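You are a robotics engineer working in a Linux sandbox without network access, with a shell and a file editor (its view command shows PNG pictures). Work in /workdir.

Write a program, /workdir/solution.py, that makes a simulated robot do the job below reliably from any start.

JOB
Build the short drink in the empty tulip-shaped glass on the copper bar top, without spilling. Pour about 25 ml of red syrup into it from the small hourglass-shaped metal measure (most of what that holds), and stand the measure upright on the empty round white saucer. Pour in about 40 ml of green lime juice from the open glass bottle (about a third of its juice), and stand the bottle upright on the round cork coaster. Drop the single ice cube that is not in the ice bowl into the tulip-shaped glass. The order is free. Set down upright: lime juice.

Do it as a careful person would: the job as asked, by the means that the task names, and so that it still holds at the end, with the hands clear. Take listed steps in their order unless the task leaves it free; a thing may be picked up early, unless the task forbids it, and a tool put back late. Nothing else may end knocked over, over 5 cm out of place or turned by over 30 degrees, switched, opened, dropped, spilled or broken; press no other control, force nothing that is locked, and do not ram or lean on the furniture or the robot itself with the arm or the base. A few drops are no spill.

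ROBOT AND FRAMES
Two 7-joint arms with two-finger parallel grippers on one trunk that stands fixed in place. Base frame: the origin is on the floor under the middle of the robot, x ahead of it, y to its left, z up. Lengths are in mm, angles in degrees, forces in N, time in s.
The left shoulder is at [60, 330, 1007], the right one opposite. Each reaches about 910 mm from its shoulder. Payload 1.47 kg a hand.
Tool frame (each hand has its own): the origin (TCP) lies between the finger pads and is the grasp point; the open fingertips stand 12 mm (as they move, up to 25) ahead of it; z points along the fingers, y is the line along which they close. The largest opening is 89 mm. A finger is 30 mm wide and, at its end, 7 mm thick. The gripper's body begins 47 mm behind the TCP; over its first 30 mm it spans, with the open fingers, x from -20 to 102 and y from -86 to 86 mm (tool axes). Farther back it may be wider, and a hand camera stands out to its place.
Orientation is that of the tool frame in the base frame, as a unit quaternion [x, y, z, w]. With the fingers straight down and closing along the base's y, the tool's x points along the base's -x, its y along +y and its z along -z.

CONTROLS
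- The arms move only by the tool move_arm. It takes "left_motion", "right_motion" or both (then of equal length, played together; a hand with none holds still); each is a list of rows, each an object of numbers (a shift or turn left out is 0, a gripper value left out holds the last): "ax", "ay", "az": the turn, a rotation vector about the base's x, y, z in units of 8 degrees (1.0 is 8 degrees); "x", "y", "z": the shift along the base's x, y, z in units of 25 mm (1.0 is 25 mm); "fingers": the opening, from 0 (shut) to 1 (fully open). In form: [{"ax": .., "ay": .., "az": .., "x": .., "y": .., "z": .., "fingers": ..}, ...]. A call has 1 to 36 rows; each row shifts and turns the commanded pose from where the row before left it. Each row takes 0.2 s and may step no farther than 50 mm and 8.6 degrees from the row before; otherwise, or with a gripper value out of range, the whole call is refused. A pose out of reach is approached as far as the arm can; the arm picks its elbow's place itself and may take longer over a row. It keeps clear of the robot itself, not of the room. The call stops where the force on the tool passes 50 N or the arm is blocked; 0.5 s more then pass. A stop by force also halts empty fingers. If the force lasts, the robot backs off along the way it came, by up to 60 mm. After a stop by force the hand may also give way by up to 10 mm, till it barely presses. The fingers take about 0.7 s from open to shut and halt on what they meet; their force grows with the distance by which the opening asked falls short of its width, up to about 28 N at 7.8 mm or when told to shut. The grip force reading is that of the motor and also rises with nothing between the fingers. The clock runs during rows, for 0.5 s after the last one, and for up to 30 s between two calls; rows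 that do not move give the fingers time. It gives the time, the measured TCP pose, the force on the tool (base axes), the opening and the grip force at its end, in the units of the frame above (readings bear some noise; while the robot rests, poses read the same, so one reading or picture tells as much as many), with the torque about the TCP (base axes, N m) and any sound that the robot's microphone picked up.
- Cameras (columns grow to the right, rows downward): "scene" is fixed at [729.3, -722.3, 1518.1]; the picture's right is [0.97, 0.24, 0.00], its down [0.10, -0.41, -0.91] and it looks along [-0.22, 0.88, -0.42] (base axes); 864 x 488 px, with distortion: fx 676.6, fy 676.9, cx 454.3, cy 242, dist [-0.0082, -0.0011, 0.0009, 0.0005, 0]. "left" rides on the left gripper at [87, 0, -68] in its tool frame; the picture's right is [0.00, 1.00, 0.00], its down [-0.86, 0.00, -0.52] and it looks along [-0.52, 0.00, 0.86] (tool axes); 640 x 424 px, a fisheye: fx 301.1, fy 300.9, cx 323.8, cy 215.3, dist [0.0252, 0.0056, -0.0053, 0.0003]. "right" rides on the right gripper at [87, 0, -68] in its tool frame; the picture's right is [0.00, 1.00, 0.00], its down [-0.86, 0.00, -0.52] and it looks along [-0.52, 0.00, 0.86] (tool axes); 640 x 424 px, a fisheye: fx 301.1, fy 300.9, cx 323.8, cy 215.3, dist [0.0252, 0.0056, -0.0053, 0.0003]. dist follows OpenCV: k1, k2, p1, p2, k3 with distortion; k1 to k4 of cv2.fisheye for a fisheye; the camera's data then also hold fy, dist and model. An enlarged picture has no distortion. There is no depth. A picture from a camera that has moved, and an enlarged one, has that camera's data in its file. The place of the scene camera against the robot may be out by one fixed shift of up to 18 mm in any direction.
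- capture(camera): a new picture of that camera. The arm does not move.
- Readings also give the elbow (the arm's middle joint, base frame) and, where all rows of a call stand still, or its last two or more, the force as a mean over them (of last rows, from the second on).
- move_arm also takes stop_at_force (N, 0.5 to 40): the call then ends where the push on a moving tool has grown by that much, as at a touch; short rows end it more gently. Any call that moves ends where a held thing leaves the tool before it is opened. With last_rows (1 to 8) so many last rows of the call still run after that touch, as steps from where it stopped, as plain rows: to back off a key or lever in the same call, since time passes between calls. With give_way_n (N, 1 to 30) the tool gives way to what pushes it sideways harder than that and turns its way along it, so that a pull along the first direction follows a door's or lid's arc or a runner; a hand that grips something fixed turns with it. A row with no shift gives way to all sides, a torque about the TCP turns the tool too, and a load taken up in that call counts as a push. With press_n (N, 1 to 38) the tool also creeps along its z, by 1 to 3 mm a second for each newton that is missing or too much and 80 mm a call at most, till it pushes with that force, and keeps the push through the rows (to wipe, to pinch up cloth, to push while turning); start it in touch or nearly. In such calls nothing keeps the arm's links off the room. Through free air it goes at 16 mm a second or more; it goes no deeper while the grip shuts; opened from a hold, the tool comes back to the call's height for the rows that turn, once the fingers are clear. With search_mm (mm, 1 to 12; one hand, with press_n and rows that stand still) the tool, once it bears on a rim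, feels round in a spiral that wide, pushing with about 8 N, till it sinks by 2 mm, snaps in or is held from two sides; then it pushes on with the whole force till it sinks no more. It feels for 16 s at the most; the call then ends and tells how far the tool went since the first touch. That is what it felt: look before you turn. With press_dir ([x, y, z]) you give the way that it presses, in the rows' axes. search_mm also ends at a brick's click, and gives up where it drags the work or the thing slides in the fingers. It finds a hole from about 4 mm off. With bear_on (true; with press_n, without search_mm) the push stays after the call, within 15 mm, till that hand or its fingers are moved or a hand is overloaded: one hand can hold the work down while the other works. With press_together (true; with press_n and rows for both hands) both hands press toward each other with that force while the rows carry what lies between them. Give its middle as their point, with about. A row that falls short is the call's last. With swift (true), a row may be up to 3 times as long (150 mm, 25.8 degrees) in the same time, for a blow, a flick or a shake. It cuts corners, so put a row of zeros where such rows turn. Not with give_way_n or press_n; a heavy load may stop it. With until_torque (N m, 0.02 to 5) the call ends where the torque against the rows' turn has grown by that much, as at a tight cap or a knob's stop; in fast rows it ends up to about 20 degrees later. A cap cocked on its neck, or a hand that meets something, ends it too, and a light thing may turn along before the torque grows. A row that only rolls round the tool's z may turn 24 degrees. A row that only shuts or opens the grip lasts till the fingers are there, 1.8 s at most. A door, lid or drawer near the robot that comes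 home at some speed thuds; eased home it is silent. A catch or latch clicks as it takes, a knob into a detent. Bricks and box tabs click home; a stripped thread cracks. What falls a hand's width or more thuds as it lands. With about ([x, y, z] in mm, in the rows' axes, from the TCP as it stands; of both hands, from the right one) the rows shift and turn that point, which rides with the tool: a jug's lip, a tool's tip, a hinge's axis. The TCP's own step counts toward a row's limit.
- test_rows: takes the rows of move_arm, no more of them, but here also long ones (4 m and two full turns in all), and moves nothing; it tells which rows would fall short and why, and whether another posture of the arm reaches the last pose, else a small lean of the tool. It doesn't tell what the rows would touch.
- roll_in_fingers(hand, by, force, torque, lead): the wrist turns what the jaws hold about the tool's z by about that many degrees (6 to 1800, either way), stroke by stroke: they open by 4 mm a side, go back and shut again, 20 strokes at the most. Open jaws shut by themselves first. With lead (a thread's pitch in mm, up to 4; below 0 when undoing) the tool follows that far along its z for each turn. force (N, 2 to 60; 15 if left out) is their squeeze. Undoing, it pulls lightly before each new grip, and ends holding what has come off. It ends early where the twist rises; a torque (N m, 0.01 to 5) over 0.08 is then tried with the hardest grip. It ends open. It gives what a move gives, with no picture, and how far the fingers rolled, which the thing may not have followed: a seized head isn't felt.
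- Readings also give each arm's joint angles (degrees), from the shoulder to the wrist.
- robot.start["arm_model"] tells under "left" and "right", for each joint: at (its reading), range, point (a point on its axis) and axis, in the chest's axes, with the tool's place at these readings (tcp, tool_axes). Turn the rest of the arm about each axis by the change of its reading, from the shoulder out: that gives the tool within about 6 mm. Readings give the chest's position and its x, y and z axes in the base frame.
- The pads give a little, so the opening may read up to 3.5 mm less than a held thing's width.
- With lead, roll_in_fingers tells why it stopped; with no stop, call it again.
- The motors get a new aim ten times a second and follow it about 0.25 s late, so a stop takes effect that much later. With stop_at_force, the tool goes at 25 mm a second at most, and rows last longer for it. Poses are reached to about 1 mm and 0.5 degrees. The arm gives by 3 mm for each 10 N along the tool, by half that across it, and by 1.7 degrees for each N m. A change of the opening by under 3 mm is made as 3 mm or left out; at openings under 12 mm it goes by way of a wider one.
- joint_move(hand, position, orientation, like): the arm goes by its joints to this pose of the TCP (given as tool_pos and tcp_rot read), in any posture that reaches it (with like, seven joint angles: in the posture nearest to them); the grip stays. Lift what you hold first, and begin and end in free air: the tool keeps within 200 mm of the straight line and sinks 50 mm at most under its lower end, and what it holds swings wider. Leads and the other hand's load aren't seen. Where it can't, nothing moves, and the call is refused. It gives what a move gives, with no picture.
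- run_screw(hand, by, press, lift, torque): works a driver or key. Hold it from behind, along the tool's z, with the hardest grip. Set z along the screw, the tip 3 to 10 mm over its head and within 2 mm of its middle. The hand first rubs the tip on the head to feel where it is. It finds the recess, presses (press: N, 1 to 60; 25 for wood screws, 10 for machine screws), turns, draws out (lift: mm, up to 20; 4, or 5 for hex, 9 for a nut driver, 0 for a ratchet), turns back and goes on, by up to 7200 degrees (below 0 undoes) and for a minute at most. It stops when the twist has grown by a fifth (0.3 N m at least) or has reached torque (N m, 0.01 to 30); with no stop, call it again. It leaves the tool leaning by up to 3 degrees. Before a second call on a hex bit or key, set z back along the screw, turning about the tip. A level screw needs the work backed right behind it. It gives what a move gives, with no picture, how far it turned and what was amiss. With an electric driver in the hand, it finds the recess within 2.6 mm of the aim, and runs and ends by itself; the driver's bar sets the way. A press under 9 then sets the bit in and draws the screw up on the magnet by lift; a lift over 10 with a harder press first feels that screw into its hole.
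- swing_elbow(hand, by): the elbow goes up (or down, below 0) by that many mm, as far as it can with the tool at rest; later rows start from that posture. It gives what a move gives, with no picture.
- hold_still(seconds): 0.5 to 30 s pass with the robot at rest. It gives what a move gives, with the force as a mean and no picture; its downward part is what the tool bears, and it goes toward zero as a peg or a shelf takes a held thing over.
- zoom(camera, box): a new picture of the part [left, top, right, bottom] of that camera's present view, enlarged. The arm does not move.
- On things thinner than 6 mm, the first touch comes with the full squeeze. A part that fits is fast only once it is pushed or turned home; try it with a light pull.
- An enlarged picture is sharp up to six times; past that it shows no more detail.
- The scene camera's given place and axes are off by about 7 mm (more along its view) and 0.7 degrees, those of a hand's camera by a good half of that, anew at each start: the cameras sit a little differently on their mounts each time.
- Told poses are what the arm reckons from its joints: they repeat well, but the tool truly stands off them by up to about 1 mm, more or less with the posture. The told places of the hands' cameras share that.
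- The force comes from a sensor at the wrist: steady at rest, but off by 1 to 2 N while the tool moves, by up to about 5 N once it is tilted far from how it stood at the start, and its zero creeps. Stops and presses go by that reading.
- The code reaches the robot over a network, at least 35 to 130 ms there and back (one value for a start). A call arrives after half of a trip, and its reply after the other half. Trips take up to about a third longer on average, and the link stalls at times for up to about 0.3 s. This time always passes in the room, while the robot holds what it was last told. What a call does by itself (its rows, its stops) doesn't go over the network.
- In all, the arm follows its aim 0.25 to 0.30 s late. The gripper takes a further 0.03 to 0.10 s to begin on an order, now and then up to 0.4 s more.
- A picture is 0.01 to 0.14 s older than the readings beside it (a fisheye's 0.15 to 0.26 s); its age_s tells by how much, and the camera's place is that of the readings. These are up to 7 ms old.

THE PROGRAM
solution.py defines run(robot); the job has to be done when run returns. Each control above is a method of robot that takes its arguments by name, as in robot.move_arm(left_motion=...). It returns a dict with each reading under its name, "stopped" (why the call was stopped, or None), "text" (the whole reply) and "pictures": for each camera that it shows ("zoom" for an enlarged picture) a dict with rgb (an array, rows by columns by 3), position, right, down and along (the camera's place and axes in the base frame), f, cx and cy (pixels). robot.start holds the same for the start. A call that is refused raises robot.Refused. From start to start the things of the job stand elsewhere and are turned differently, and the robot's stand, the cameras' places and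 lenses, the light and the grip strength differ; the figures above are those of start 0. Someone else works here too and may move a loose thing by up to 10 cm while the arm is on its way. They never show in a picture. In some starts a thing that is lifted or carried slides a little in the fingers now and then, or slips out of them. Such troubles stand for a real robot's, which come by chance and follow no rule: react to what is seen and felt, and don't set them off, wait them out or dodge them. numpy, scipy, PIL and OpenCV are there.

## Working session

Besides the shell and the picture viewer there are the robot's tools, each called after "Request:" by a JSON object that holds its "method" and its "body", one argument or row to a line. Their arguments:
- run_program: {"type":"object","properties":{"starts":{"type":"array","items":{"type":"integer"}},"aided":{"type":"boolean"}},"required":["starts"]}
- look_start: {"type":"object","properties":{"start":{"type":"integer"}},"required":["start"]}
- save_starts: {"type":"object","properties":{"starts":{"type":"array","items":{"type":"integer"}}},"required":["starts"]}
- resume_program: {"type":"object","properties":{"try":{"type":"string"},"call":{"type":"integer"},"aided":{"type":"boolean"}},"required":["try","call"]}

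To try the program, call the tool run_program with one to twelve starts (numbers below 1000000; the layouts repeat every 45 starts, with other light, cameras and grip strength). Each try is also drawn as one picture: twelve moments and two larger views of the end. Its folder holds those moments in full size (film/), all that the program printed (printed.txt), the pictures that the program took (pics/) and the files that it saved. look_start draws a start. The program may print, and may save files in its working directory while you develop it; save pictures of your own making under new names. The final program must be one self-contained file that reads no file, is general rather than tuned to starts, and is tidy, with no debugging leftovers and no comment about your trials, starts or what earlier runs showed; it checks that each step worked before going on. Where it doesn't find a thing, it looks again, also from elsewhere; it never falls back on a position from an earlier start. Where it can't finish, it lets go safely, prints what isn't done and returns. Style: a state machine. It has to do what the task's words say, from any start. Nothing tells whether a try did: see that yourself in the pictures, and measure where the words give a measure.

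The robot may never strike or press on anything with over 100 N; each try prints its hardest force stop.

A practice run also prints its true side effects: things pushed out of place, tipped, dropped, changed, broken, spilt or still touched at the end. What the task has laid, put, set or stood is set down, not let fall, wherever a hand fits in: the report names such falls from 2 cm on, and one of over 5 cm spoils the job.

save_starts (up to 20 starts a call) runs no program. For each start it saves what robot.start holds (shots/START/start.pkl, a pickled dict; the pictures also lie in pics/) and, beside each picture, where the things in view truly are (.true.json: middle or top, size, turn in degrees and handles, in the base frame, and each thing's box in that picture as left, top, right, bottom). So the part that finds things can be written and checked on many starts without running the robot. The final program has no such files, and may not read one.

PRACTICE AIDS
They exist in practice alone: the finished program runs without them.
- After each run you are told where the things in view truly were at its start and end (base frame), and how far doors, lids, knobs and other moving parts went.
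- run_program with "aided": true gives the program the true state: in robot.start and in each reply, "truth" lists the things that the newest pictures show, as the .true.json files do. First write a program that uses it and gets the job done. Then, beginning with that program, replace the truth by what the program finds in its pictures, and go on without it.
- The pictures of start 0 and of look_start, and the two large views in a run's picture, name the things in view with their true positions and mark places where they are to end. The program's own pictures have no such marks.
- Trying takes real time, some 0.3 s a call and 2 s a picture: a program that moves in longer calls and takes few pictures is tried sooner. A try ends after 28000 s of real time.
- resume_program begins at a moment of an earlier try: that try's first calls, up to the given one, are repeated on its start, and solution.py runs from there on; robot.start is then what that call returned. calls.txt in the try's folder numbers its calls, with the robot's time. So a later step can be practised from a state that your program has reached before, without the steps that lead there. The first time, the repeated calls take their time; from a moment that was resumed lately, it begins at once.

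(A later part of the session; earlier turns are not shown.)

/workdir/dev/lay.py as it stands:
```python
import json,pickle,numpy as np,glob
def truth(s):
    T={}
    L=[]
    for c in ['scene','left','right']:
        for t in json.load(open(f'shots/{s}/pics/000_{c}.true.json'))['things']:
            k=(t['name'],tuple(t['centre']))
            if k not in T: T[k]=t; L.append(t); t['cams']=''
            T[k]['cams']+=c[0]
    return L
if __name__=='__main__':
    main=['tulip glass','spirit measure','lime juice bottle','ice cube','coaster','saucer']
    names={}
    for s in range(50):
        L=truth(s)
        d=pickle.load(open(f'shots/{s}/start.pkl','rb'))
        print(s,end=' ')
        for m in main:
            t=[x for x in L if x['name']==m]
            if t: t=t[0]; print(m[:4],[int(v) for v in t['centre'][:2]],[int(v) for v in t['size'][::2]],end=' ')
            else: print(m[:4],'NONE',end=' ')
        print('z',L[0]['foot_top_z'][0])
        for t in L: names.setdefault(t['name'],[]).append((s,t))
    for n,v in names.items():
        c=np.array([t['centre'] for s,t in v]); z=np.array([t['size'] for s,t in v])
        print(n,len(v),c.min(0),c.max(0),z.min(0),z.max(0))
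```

Request:
{"method": "run_program", "body": {
  "starts": [182,183,184,185,186,187,188,189,190,191]
}}

```text
start 182: the program ran to its end; ended at 447 s after 250 calls; force stops 0; side effects: none; picture: runs/073_start182/film.png
truly, at the start (base frame, mm): spirit measure middle [569.0, 267.0, 984.0], turned 53.0 degrees; tulip glass middle [529.0, 145.0, 995.0], turned 66.0 degrees; saucer middle [885.0, 213.0, 950.0], turned 43.0 degrees; lime juice bottle middle [439.0, -7.0, 1025.0], turned 179.0 degrees; coaster middle [689.0, 171.0, 943.0], turned 77.0 degrees; ice cube middle [430.0, 207.0, 952.0], turned -46.0 degrees; mint sprig middle [438.0, 390.0, 1106.0], turned 64.0 degrees; bottle cap middle [406.0, 516.0, 1106.0], turned 100.0 degrees; nozzle cap middle [489.0, 486.0, 1113.0], turned 90.0 degrees; long mocktail middle [438.0, 390.0, 1018.0], turned 90.0 degrees; juice cup middle [472.0, -182.0, 975.0], turned 90.0 degrees; nozzle cap middle [525.0, -288.0, 1113.0], turned 90.0 degrees; glass bottle middle [406.0, 516.0, 1025.0], turned 100.0 degrees; tin lid middle [666.0, -156.0, 1085.0], turned 118.0 degrees; hibiscus syrup bottle middle [525.0, -288.0, 1021.0], turned 90.0 degrees; tea syrup bottle middle [489.0, 486.0, 1021.0], turned 90.0 degrees
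truly, at the end (base frame, mm): spirit measure middle [882.0, 212.0, 990.0], turned 68.0 degrees; tulip glass middle [529.0, 145.0, 995.0], turned 66.0 degrees; saucer middle [885.0, 213.0, 950.0], turned 43.0 degrees; lime juice bottle middle [690.0, 174.0, 1030.0], turned -113.0 degrees; coaster middle [689.0, 171.0, 943.0], turned 77.0 degrees; ice cube middle [535.0, 138.0, 971.0], turned -58.0 degrees; bottle cap middle [406.0, 516.0, 1106.0], turned 100.0 degrees; nozzle cap middle [489.0, 486.0, 1113.0], turned 90.0 degrees; tea carafe middle [460.0, -660.0, 1065.0], turned 90.0 degrees; tin lid middle [627.0, 485.0, 1085.0], turned 59.0 degrees; steel straw middle [435.0, -780.0, 1043.0], turned 108.0 degrees; steel straw middle [440.0, -788.0, 1043.0], turned -38.0 degrees; steel straw middle [415.0, -810.0, 1044.0], turned -144.0 degrees; mint sprig middle [438.0, 390.0, 1106.0], turned 64.0 degrees; shaker top middle [450.0, -535.0, 1004.0], turned 90.0 degrees; highball glass middle [630.0, -635.0, 1018.0], turned 90.0 degrees

start 183: the program ran to its end; ended at 487 s after 267 calls; force stops 0; side effects: none; picture: runs/073_start183/film.png
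truly, at the start (base frame, mm): spirit measure middle [659.0, 311.0, 984.0], turned -21.0 degrees; tulip glass middle [485.0, -100.0, 995.0], turned 145.0 degrees; saucer middle [894.0, 10.0, 950.0], turned 170.0 degrees; lime juice bottle middle [540.0, 119.0, 1025.0], turned 155.0 degrees; coaster middle [673.0, 89.0, 943.0], turned -97.0 degrees; ice cube middle [383.0, 162.0, 952.0], turned 114.0 degrees; mint sprig middle [438.0, 340.0, 1106.0], turned 64.0 degrees; long mocktail middle [438.0, 340.0, 1018.0], turned 90.0 degrees; bottle cap middle [406.0, 466.0, 1106.0], turned 100.0 degrees; nozzle cap middle [489.0, 436.0, 1113.0], turned 90.0 degrees; nozzle cap middle [525.0, -338.0, 1113.0], turned 90.0 degrees; juice cup middle [472.0, -232.0, 975.0], turned 90.0 degrees; glass bottle middle [406.0, 466.0, 1025.0], turned 100.0 degrees; tea syrup bottle middle [489.0, 436.0, 1021.0], turned 90.0 degrees; hibiscus syrup bottle middle [525.0, -338.0, 1021.0], turned 90.0 degrees; tin lid middle [627.0, 435.0, 1085.0], turned 59.0 degrees
truly, at the end (base frame, mm): spirit measure middle [887.0, 11.0, 990.0], turned -78.0 degrees; tulip glass middle [485.0, -100.0, 995.0], turned 145.0 degrees; saucer middle [894.0, 10.0, 950.0], turned 170.0 degrees; lime juice bottle middle [675.0, 88.0, 1030.0], turned 158.0 degrees; coaster middle [673.0, 89.0, 943.0], turned -97.0 degrees; bottle cap middle [406.0, 466.0, 1106.0], turned 100.0 degrees; tea carafe middle [460.0, -710.0, 1065.0], turned 90.0 degrees; nozzle cap middle [489.0, 436.0, 1113.0], turned 90.0 degrees; shaker top middle [450.0, -585.0, 1004.0], turned 90.0 degrees; steel straw middle [435.0, -830.0, 1043.0], turned 108.0 degrees; steel straw middle [440.0, -838.0, 1043.0], turned -38.0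 degrees; tin lid middle [627.0, 435.0, 1085.0], turned 59.0 degrees; steel straw middle [415.0, -860.0, 1044.0], turned -144.0 degrees; highball glass middle [630.0, -685.0, 1018.0], turned 90.0 degrees; shaker tin middle [515.0, -470.0, 1027.0], turned 90.0 degrees; lime middle [495.0, 591.0, 968.0], turned 93.0 degrees

start 184: the program ran to its end; ended at 404 s after 232 calls; force stops 0; side effects: none; picture: runs/073_start184/film.png
truly, at the start (base frame, mm): spirit measure middle [535.0, -32.0, 984.0], turned 73.0 degrees; tulip glass middle [428.0, -81.0, 995.0], turned 111.0 degrees; saucer middle [774.0, 237.0, 950.0], turned -13.0 degrees; lime juice bottle middle [410.0, 155.0, 1025.0], turned -137.0 degrees; coaster middle [771.0, 3.0, 943.0], turned -80.0 degrees; ice cube middle [510.0, 246.0, 952.0], turned -166.0 degrees; nozzle cap middle [525.0, -288.0, 1113.0], turned 90.0 degrees; mint sprig middle [438.0, 390.0, 1106.0], turned 64.0 degrees; juice cup middle [472.0, -182.0, 975.0], turned 90.0 degrees; hibiscus syrup bottle middle [525.0, -288.0, 1021.0], turned 90.0 degrees; tin lid middle [666.0, -156.0, 1085.0], turned 118.0 degrees; cocktail strainer middle [418.0, -271.0, 947.0], turned 90.0 degrees; long mocktail middle [438.0, 390.0, 1018.0], turned 90.0 degrees; bottle cap middle [406.0, 516.0, 1106.0], turned 100.0 degrees; nozzle cap middle [489.0, 486.0, 1113.0], turned 90.0 degrees; tea tin middle [666.0, -156.0, 1015.0], turned 118.0 degrees
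truly, at the end (base frame, mm): spirit measure middle [774.0, 236.0, 990.0], turned -146.0 degrees; tulip glass middle [428.0, -81.0, 995.0], turned 111.0 degrees; saucer middle [774.0, 237.0, 950.0], turned -13.0 degrees; lime juice bottle middle [775.0, 3.0, 1030.0], turned 173.0 degrees; coaster middle [771.0, 3.0, 943.0], turned -80.0 degrees; bottle cap middle [406.0, 516.0, 1106.0], turned 100.0 degrees; nozzle cap middle [489.0, 486.0, 1113.0], turned 90.0 degrees; tea carafe middle [460.0, -660.0, 1065.0], turned 90.0 degrees; steel straw middle [435.0, -780.0, 1043.0], turned 108.0 degrees; tin lid middle [627.0, 485.0, 1085.0], turned 59.0 degrees; steel straw middle [440.0, -788.0, 1043.0], turned -38.0 degrees; steel straw middle [415.0, -810.0, 1044.0], turned -144.0 degrees; shaker top middle [450.0, -535.0, 1004.0], turned 90.0 degrees; mint sprig middle [438.0, 390.0, 1106.0], turned 64.0 degrees; highball glass middle [630.0, -635.0, 1018.0], turned 90.0 degrees; tea syrup bottle middle [489.0, 486.0, 1021.0], turned 90.0 degrees

start 185: the program ran to its end; ended at 645 s after 352 calls; force stops 0; side effects: none; picture: runs/073_start185/film.png
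truly, at the start (base frame, mm): spirit measure middle [620.0, -82.0, 984.0], turned -73.0 degrees; tulip glass middle [391.0, -484.0, 995.0], turned 21.0 degrees; saucer middle [874.0, -120.0, 950.0], turned -37.0 degrees; lime juice bottle middle [455.0, -184.0, 1025.0], turned 141.0 degrees; coaster middle [679.0, -237.0, 943.0], turned 176.0 degrees; ice cube middle [527.0, -478.0, 952.0], turned -72.0 degrees; bottle cap middle [406.0, 116.0, 1106.0], turned 100.0 degrees; lime middle [495.0, 241.0, 968.0], turned 93.0 degrees; nozzle cap middle [489.0, 86.0, 1113.0], turned 90.0 degrees; glass bottle middle [406.0, 116.0, 1025.0], turned 100.0 degrees; garnish plate middle [531.0, 242.0, 951.0], turned 91.0 degrees; mint sprig middle [438.0, -10.0, 1106.0], turned 64.0 degrees; tea syrup bottle middle [489.0, 86.0, 1021.0], turned 90.0 degrees; ginger slice middle [583.0, 214.0, 947.0], turned 33.0 degrees; ginger slice middle [612.0, 241.0, 947.0], turned 66.0 degrees
truly, at the end (base frame, mm): spirit measure middle [875.0, -121.0, 990.0], turned -123.0 degrees; tulip glass middle [391.0, -484.0, 995.0], turned 21.0 degrees; saucer middle [874.0, -120.0, 950.0], turned -37.0 degrees; lime juice bottle middle [681.0, -237.0, 1030.0], turned 67.0 degrees; coaster middle [679.0, -237.0, 943.0], turned 176.0 degrees; nozzle cap middle [525.0, -688.0, 1113.0], turned 90.0 degrees; tin lid middle [666.0, -556.0, 1085.0], turned 118.0 degrees; hibiscus syrup bottle middle [525.0, -688.0, 1021.0], turned 90.0 degrees; shaker tin middle [515.0, -820.0, 1027.0], turned 90.0 degrees; juice cup middle [472.0, -582.0, 975.0], turned 90.0 degrees; tea tin middle [666.0, -556.0, 1015.0], turned 118.0 degrees; cardamom jar middle [665.0, -775.0, 1000.0], turned 90.0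 degrees; cocktail strainer middle [418.0, -671.0, 947.0], turned 90.0 degrees
Setback in state POUR: the bottle has sunk in the fingers.

start 186: the program ran to its end; ended at 412 s after 229 calls; force stops 0; side effects: none; picture: runs/073_start186/film.png
truly, at the start (base frame, mm): spirit measure middle [630.0, 132.0, 984.0], turned 146.0 degrees; tulip glass middle [472.0, -58.0, 995.0], turned -50.0 degrees; saucer middle [796.0, 379.0, 950.0], turned 101.0 degrees; lime juice bottle middle [502.0, 159.0, 1025.0], turned -31.0 degrees; coaster middle [809.0, 39.0, 943.0], turned 91.0 degrees; ice cube middle [391.0, 105.0, 952.0], turned 90.0 degrees; mint sprig middle [438.0, 390.0, 1106.0], turned 64.0 degrees; nozzle cap middle [525.0, -288.0, 1113.0], turned 90.0 degrees; long mocktail middle [438.0, 390.0, 1018.0], turned 90.0 degrees; juice cup middle [472.0, -182.0, 975.0], turned 90.0 degrees; nozzle cap middle [489.0, 486.0, 1113.0], turned 90.0 degrees; bottle cap middle [406.0, 516.0, 1106.0], turned 100.0 degrees; hibiscus syrup bottle middle [525.0, -288.0, 1021.0], turned 90.0 degrees; cocktail strainer middle [418.0, -271.0, 947.0], turned 90.0 degrees; tin lid middle [666.0, -156.0, 1085.0], turned 118.0 degrees; tea syrup bottle middle [489.0, 486.0, 1021.0], turned 90.0 degrees
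truly, at the end (base frame, mm): spirit measure middle [796.0, 380.0, 990.0], turned 114.0 degrees; tulip glass middle [472.0, -58.0, 995.0], turned -50.0 degrees; saucer middle [796.0, 379.0, 950.0], turned 101.0 degrees; lime juice bottle middle [810.0, 40.0, 1030.0], turned -34.0 degrees; coaster middle [809.0, 39.0, 943.0], turned 91.0 degrees; bottle cap middle [406.0, 516.0, 1106.0], turned 100.0 degrees; nozzle cap middle [489.0, 486.0, 1113.0], turned 90.0 degrees; tea carafe middle [460.0, -660.0, 1065.0], turned 90.0 degrees; tin lid middle [627.0, 485.0, 1085.0], turned 59.0 degrees; steel straw middle [435.0, -780.0, 1043.0], turned 108.0 degrees; steel straw middle [440.0, -788.0, 1043.0], turned -38.0 degrees; steel straw middle [415.0, -810.0, 1044.0], turned -144.0 degrees; shaker top middle [450.0, -535.0, 1004.0], turned 90.0 degrees; mint sprig middle [438.0, 390.0, 1106.0], turned 64.0 degrees; highball glass middle [630.0, -635.0, 1018.0], turned 90.0 degrees; tea syrup bottle middle [489.0, 486.0, 1021.0], turned 90.0 degrees

start 187: the program ran to its end; ended at 398 s after 227 calls; force stops 0; side effects: none; picture: runs/073_start187/film.png
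truly, at the start (base frame, mm): spirit measure middle [570.0, -37.0, 984.0], turned 71.0 degrees; tulip glass middle [530.0, -128.0, 995.0], turned -119.0 degrees; saucer middle [707.0, 249.0, 950.0], turned 18.0 degrees; lime juice bottle middle [395.0, 166.0, 1025.0], turned -23.0 degrees; coaster middle [781.0, -19.0, 943.0], turned 27.0 degrees; ice cube middle [413.0, -27.0, 952.0], turned 30.0 degrees; mint sprig middle [438.0, 340.0, 1106.0], turned 64.0 degrees; long mocktail middle [438.0, 340.0, 1018.0], turned 90.0 degrees; nozzle cap middle [489.0, 436.0, 1113.0], turned 90.0 degrees; bottle cap middle [406.0, 466.0, 1106.0], turned 100.0 degrees; nozzle cap middle [525.0, -338.0, 1113.0], turned 90.0 degrees; juice cup middle [472.0, -232.0, 975.0], turned 90.0 degrees; tea syrup bottle middle [489.0, 436.0, 1021.0], turned 90.0 degrees; glass bottle middle [406.0, 466.0, 1025.0], turned 100.0 degrees; hibiscus syrup bottle middle [525.0, -338.0, 1021.0], turned 90.0 degrees; cocktail strainer middle [418.0, -321.0, 947.0], turned 90.0 degrees
truly, at the end (base frame, mm): spirit measure middle [708.0, 250.0, 990.0], turned 127.0 degrees; tulip glass middle [530.0, -128.0, 995.0], turned -120.0 degrees; saucer middle [707.0, 249.0, 950.0], turned 18.0 degrees; lime juice bottle middle [782.0, -19.0, 1030.0], turned -108.0 degrees; coaster middle [781.0, -19.0, 943.0], turned 26.0 degrees; ice cube middle [530.0, -126.0, 970.0], turned 38.0 degrees; bottle cap middle [406.0, 466.0, 1106.0], turned 100.0 degrees; tea carafe middle [460.0, -710.0, 1065.0], turned 90.0 degrees; nozzle cap middle [489.0, 436.0, 1113.0], turned 90.0 degrees; shaker top middle [450.0, -585.0, 1004.0], turned 90.0 degrees; steel straw middle [435.0, -830.0, 1043.0], turned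 108.0 degrees; steel straw middle [440.0, -838.0, 1043.0], turned -38.0 degrees; tin lid middle [627.0, 435.0, 1085.0], turned 59.0 degrees; highball glass middle [630.0, -685.0, 1018.0], turned 90.0 degrees; steel straw middle [414.0, -860.0, 1044.0], turned -144.0 degrees; shaker tin middle [515.0, -470.0, 1027.0], turned 90.0 degrees

start 188: the program ran to its end; ended at 425 s after 225 calls; force stops 0; side effects: none; picture: runs/073_start188/film.png
truly, at the start (base frame, mm): spirit measure middle [668.0, 279.0, 984.0], turned 142.0 degrees; tulip glass middle [403.0, 0.0, 995.0], turned 76.0 degrees; saucer middle [835.0, 270.0, 950.0], turned 104.0 degrees; lime juice bottle middle [471.0, 204.0, 1025.0], turned -42.0 degrees; coaster middle [875.0, 45.0, 943.0], turned 134.0 degrees; ice cube middle [531.0, 61.0, 952.0], turned -74.0 degrees; bottle cap middle [406.0, 466.0, 1106.0], turned 100.0 degrees; glass bottle middle [406.0, 466.0, 1025.0], turned 100.0 degrees; nozzle cap middle [489.0, 436.0, 1113.0], turned 90.0 degrees; mint sprig middle [438.0, 340.0, 1106.0], turned 64.0 degrees; juice cup middle [472.0, -232.0, 975.0], turned 90.0 degrees; nozzle cap middle [525.0, -338.0, 1113.0], turned 90.0 degrees; tea syrup bottle middle [489.0, 436.0, 1021.0], turned 90.0 degrees; lime middle [495.0, 591.0, 968.0], turned 93.0 degrees; long mocktail middle [438.0, 340.0, 1018.0], turned 90.0 degrees; tin lid middle [666.0, -206.0, 1085.0], turned 118.0 degrees
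truly, at the end (base frame, mm): spirit measure middle [833.0, 272.0, 990.0], turned 80.0 degrees; tulip glass middle [403.0, 0.0, 995.0], turned 76.0 degrees; saucer middle [835.0, 270.0, 950.0], turned 104.0 degrees; lime juice bottle middle [876.0, 46.0, 1030.0], turned -61.0 degrees; coaster middle [875.0, 45.0, 943.0], turned 134.0 degrees; bottle cap middle [406.0, 466.0, 1106.0], turned 100.0 degrees; tea carafe middle [460.0, -710.0, 1065.0], turned 90.0 degrees; nozzle cap middle [489.0, 436.0, 1113.0], turned 90.0 degrees; shaker top middle [450.0, -585.0, 1004.0], turned 90.0 degrees; steel straw middle [435.0, -830.0, 1043.0], turned 108.0 degrees; steel straw middle [440.0, -838.0, 1043.0], turned -38.0 degrees; tin lid middle [627.0, 435.0, 1085.0], turned 59.0 degrees; highball glass middle [630.0, -685.0, 1018.0], turned 90.0 degrees; steel straw middle [415.0, -860.0, 1044.0], turned -144.0 degrees; shaker tin middle [515.0, -470.0, 1027.0], turned 90.0 degrees; lime middle [495.0, 591.0, 968.0], turned 93.0 degrees
truly, parts that move: tea cupboard drawer slides from 0 (shut) to 475 (open) mm: 0 at the start, 0 to 0 on the way, 0 at the end

start 189: the program ran to its end; ended at 517 s after 287 calls; force stops 0; side effects: none; picture: runs/073_start189/film.png
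truly, at the start (base frame, mm): spirit measure middle [568.0, -54.0, 984.0], turned 161.0 degrees; tulip glass middle [735.0, -1.0, 995.0], turned 141.0 degrees; saucer middle [919.0, 179.0, 950.0], turned 96.0 degrees; lime juice bottle middle [595.0, 191.0, 1025.0], turned -137.0 degrees; coaster middle [871.0, -16.0, 943.0], turned -130.0 degrees; ice cube middle [537.0, -120.0, 952.0], turned 20.0 degrees; mint sprig middle [588.0, 340.0, 1106.0], turned 64.0 degrees; nozzle cap middle [675.0, -338.0, 1113.0], turned 90.0 degrees; juice cup middle [622.0, -232.0, 975.0], turned 90.0 degrees; cocktail strainer middle [568.0, -321.0, 947.0], turned 90.0 degrees; hibiscus syrup bottle middle [675.0, -338.0, 1021.0], turned 90.0 degrees; long mocktail middle [588.0, 340.0, 1018.0], turned 90.0 degrees
truly, at the end (base frame, mm): spirit measure middle [920.0, 182.0, 990.0], turned 145.0 degrees; tulip glass middle [735.0, -1.0, 995.0], turned 141.0 degrees; saucer middle [919.0, 179.0, 950.0], turned 96.0 degrees; lime juice bottle middle [872.0, -14.0, 1030.0], turned 153.0 degrees; coaster middle [871.0, -16.0, 943.0], turned -130.0 degrees; ice cube middle [730.0, 4.0, 971.0], turned -8.0 degrees; bottle cap middle [556.0, 466.0, 1106.0], turned 100.0 degrees; tea carafe middle [610.0, -710.0, 1065.0], turned 90.0 degrees; nozzle cap middle [639.0, 436.0, 1113.0], turned 90.0 degrees; steel straw middle [585.0, -830.0, 1043.0], turned 108.0 degrees; shaker top middle [600.0, -585.0, 1004.0], turned 90.0 degrees; steel straw middle [590.0, -838.0, 1043.0], turned -38.0 degrees; steel straw middle [564.0, -860.0, 1044.0], turned -144.0 degrees; glass bottle middle [556.0, 466.0, 1025.0], turned 100.0 degrees; straw pot middle [575.0, -845.0, 1002.0], turned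 90.0 degrees; mint sprig middle [588.0, 340.0, 1106.0], turned 64.0 degrees

start 190: the program ran to its end; ended at 412 s after 236 calls; force stops 0; side effects: none; picture: runs/073_start190/film.png
truly, at the start (base frame, mm): spirit measure middle [608.0, 60.0, 984.0], turned 95.0 degrees; tulip glass middle [417.0, 101.0, 995.0], turned 12.0 degrees; saucer middle [792.0, 334.0, 950.0], turned -151.0 degrees; lime juice bottle middle [562.0, 418.0, 1025.0], turned 107.0 degrees; coaster middle [845.0, 94.0, 943.0], turned 49.0 degrees; ice cube middle [389.0, 318.0, 952.0], turned 17.0 degrees; mint sprig middle [438.0, 490.0, 1106.0], turned 64.0 degrees; bottle cap middle [406.0, 616.0, 1106.0], turned 100.0 degrees; shaker top middle [450.0, -435.0, 1004.0], turned 90.0 degrees; nozzle cap middle [489.0, 586.0, 1113.0], turned 90.0 degrees; tea carafe middle [460.0, -560.0, 1065.0], turned 90.0 degrees; long mocktail middle [438.0, 490.0, 1018.0], turned 90.0 degrees; shaker tin middle [515.0, -320.0, 1027.0], turned 90.0 degrees; steel straw middle [435.0, -680.0, 1043.0], turned 108.0 degrees; steel straw middle [440.0, -688.0, 1043.0], turned -38.0 degrees; glass bottle middle [406.0, 616.0, 1025.0], turned 100.0 degrees
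truly, at the end (base frame, mm): spirit measure middle [791.0, 332.0, 990.0], turned -154.0 degrees; tulip glass middle [417.0, 101.0, 995.0], turned 12.0 degrees; saucer middle [792.0, 334.0, 950.0], turned -151.0 degrees; lime juice bottle middle [845.0, 94.0, 1030.0], turned 13.0 degrees; coaster middle [845.0, 94.0, 943.0], turned 49.0 degrees; nozzle cap middle [489.0, 586.0, 1113.0], turned 90.0 degrees; bottle cap middle [406.0, 616.0, 1106.0], turned 100.0 degrees; tin lid middle [627.0, 585.0, 1085.0], turned 59.0 degrees; mint sprig middle [438.0, 490.0, 1106.0], turned 64.0 degrees; steel straw middle [440.0, -688.0, 1043.0], turned -38.0 degrees; steel straw middle [435.0, -680.0, 1043.0], turned 108.0 degrees; tea carafe middle [460.0, -560.0, 1065.0], turned 90.0 degrees; tea syrup bottle middle [489.0, 586.0, 1021.0], turned 90.0 degrees; glass bottle middle [406.0, 616.0, 1025.0], turned 100.0 degrees; straw pot middle [425.0, -695.0, 1002.0], turned 90.0 degrees; tea tin middle [627.0, 585.0, 1015.0], turned 59.0 degrees

start 191: the program ran to its end; ended at 476 s after 255 calls; force stops 0; side effects: none; picture: runs/073_start191/film.png
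truly, at the start (base frame, mm): spirit measure middle [511.0, 298.0, 984.0], turned 129.0 degrees; tulip glass middle [524.0, 11.0, 995.0], turned 179.0 degrees; saucer middle [883.0, 271.0, 950.0], turned -46.0 degrees; lime juice bottle middle [597.0, 214.0, 1025.0], turned -174.0 degrees; coaster middle [653.0, 50.0, 943.0], turned -165.0 degrees; ice cube middle [512.0, 185.0, 952.0], turned 87.0 degrees; mint sprig middle [438.0, 390.0, 1106.0], turned 64.0 degrees; nozzle cap middle [525.0, -288.0, 1113.0], turned 90.0 degrees; juice cup middle [472.0, -182.0, 975.0], turned 90.0 degrees; tin lid middle [666.0, -156.0, 1085.0], turned 118.0 degrees; long mocktail middle [438.0, 390.0, 1018.0], turned 90.0 degrees; bottle cap middle [406.0, 516.0, 1106.0], turned 100.0 degrees; hibiscus syrup bottle middle [525.0, -288.0, 1021.0], turned 90.0 degrees; nozzle cap middle [489.0, 486.0, 1113.0], turned 90.0 degrees; cocktail strainer middle [418.0, -271.0, 947.0], turned 90.0 degrees
truly, at the end (base frame, mm): spirit measure middle [884.0, 273.0, 990.0], turned 58.0 degrees; tulip glass middle [524.0, 11.0, 995.0], turned 179.0 degrees; saucer middle [883.0, 271.0, 950.0], turned -47.0 degrees; lime juice bottle middle [655.0, 51.0, 1030.0], turned -141.0 degrees; coaster middle [653.0, 50.0, 943.0], turned -165.0 degrees; bottle cap middle [406.0, 516.0, 1106.0], turned 100.0 degrees; nozzle cap middle [489.0, 486.0, 1113.0], turned 90.0 degrees; tea carafe middle [460.0, -660.0, 1065.0], turned 90.0 degrees; tin lid middle [627.0, 485.0, 1085.0], turned 59.0 degrees; steel straw middle [435.0, -780.0, 1043.0], turned 108.0 degrees; steel straw middle [440.0, -788.0, 1043.0], turned -38.0 degrees; steel straw middle [414.0, -810.0, 1044.0], turned -144.0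 degrees; mint sprig middle [438.0, 390.0, 1106.0], turned 64.0 degrees; shaker top middle [450.0, -535.0, 1004.0], turned 90.0 degrees; highball glass middle [630.0, -635.0, 1018.0], turned 90.0 degrees; tea syrup bottle middle [489.0, 486.0, 1021.0], turned 90.0 degrees
```

```bash
cd /workdir && export OMP_NUM_THREADS=1 OPENBLAS_NUM_THREADS=1 && python3 dev/verify.py 073; cat runs/073_*/printed.txt; cat /tmp/mz.py
```

```text
182 syrup 0.0->19.0 mm: 22 | juice 20.1->33.7 mm: 0 8 25 34 42 | total 67
183 syrup 0.0->19.9 mm: 24 | juice 19.8->34.2 mm: 0 6 19 36 44 | total 68
184 syrup 0.0->18.8 mm: 21 | juice 19.7->31.5 mm: 0 6 18 36 | total 60
185 syrup 0.0->21.0 mm: 28 | juice 20.5->33.5 mm: 0 7 24 33 40 | total 66
186 syrup 0.0->19.3 mm: 23 | juice 19.1->33.5 mm: 0 0 20 34 44 | total 66
187 syrup 0.0->19.4 mm: 23 | juice 18.6->31.2 mm: 0 0 20 39 | total 59
188 syrup 0.0->18.7 mm: 21 | juice 19.7->32.3 mm: 0 6 23 39 | total 63
189 syrup 0.0->20.7 mm: 27 | juice 20.5->32.9 mm: 0 6 18 31 38 | total 64
190 syrup 0.0->19.0 mm: 22 | juice 19.8->31.8 mm: 0 6 23 35 37 | total 61
191 syrup 0.0->20.9 mm: 27 | juice 20.9->34.1 mm: 0 9 20 32 40 | total 68
Setback in state POUR: the bottle has sunk in the fingers.
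import cv2,glob,numpy as np,sys
ims=[]
for d in sorted(glob.glob('/workdir/runs/%s_*'%sys.argv[1]),key=lambda d:int(d.split('start')[1])):
    fs=sorted(glob.glob(d+'/pics/*zoom.png'),key=lambda f:int(f.split('/')[-1].split('_')[0]))
    im=cv2.resize(cv2.imread(fs[2]),(325,325),interpolation=cv2.INTER_AREA); cv2.putText(im,d.split('start')[1],(4,16),0,0.6,(255,255,0),2); ims.append(im)
ims+=[np.zeros_like(ims[0])]*(-len(ims)%4)
cv2.imwrite('/workdir/view/a.png',np.vstack([np.hstack(ims[i:i+4]) for i in range(0,len(ims),4)]))
```

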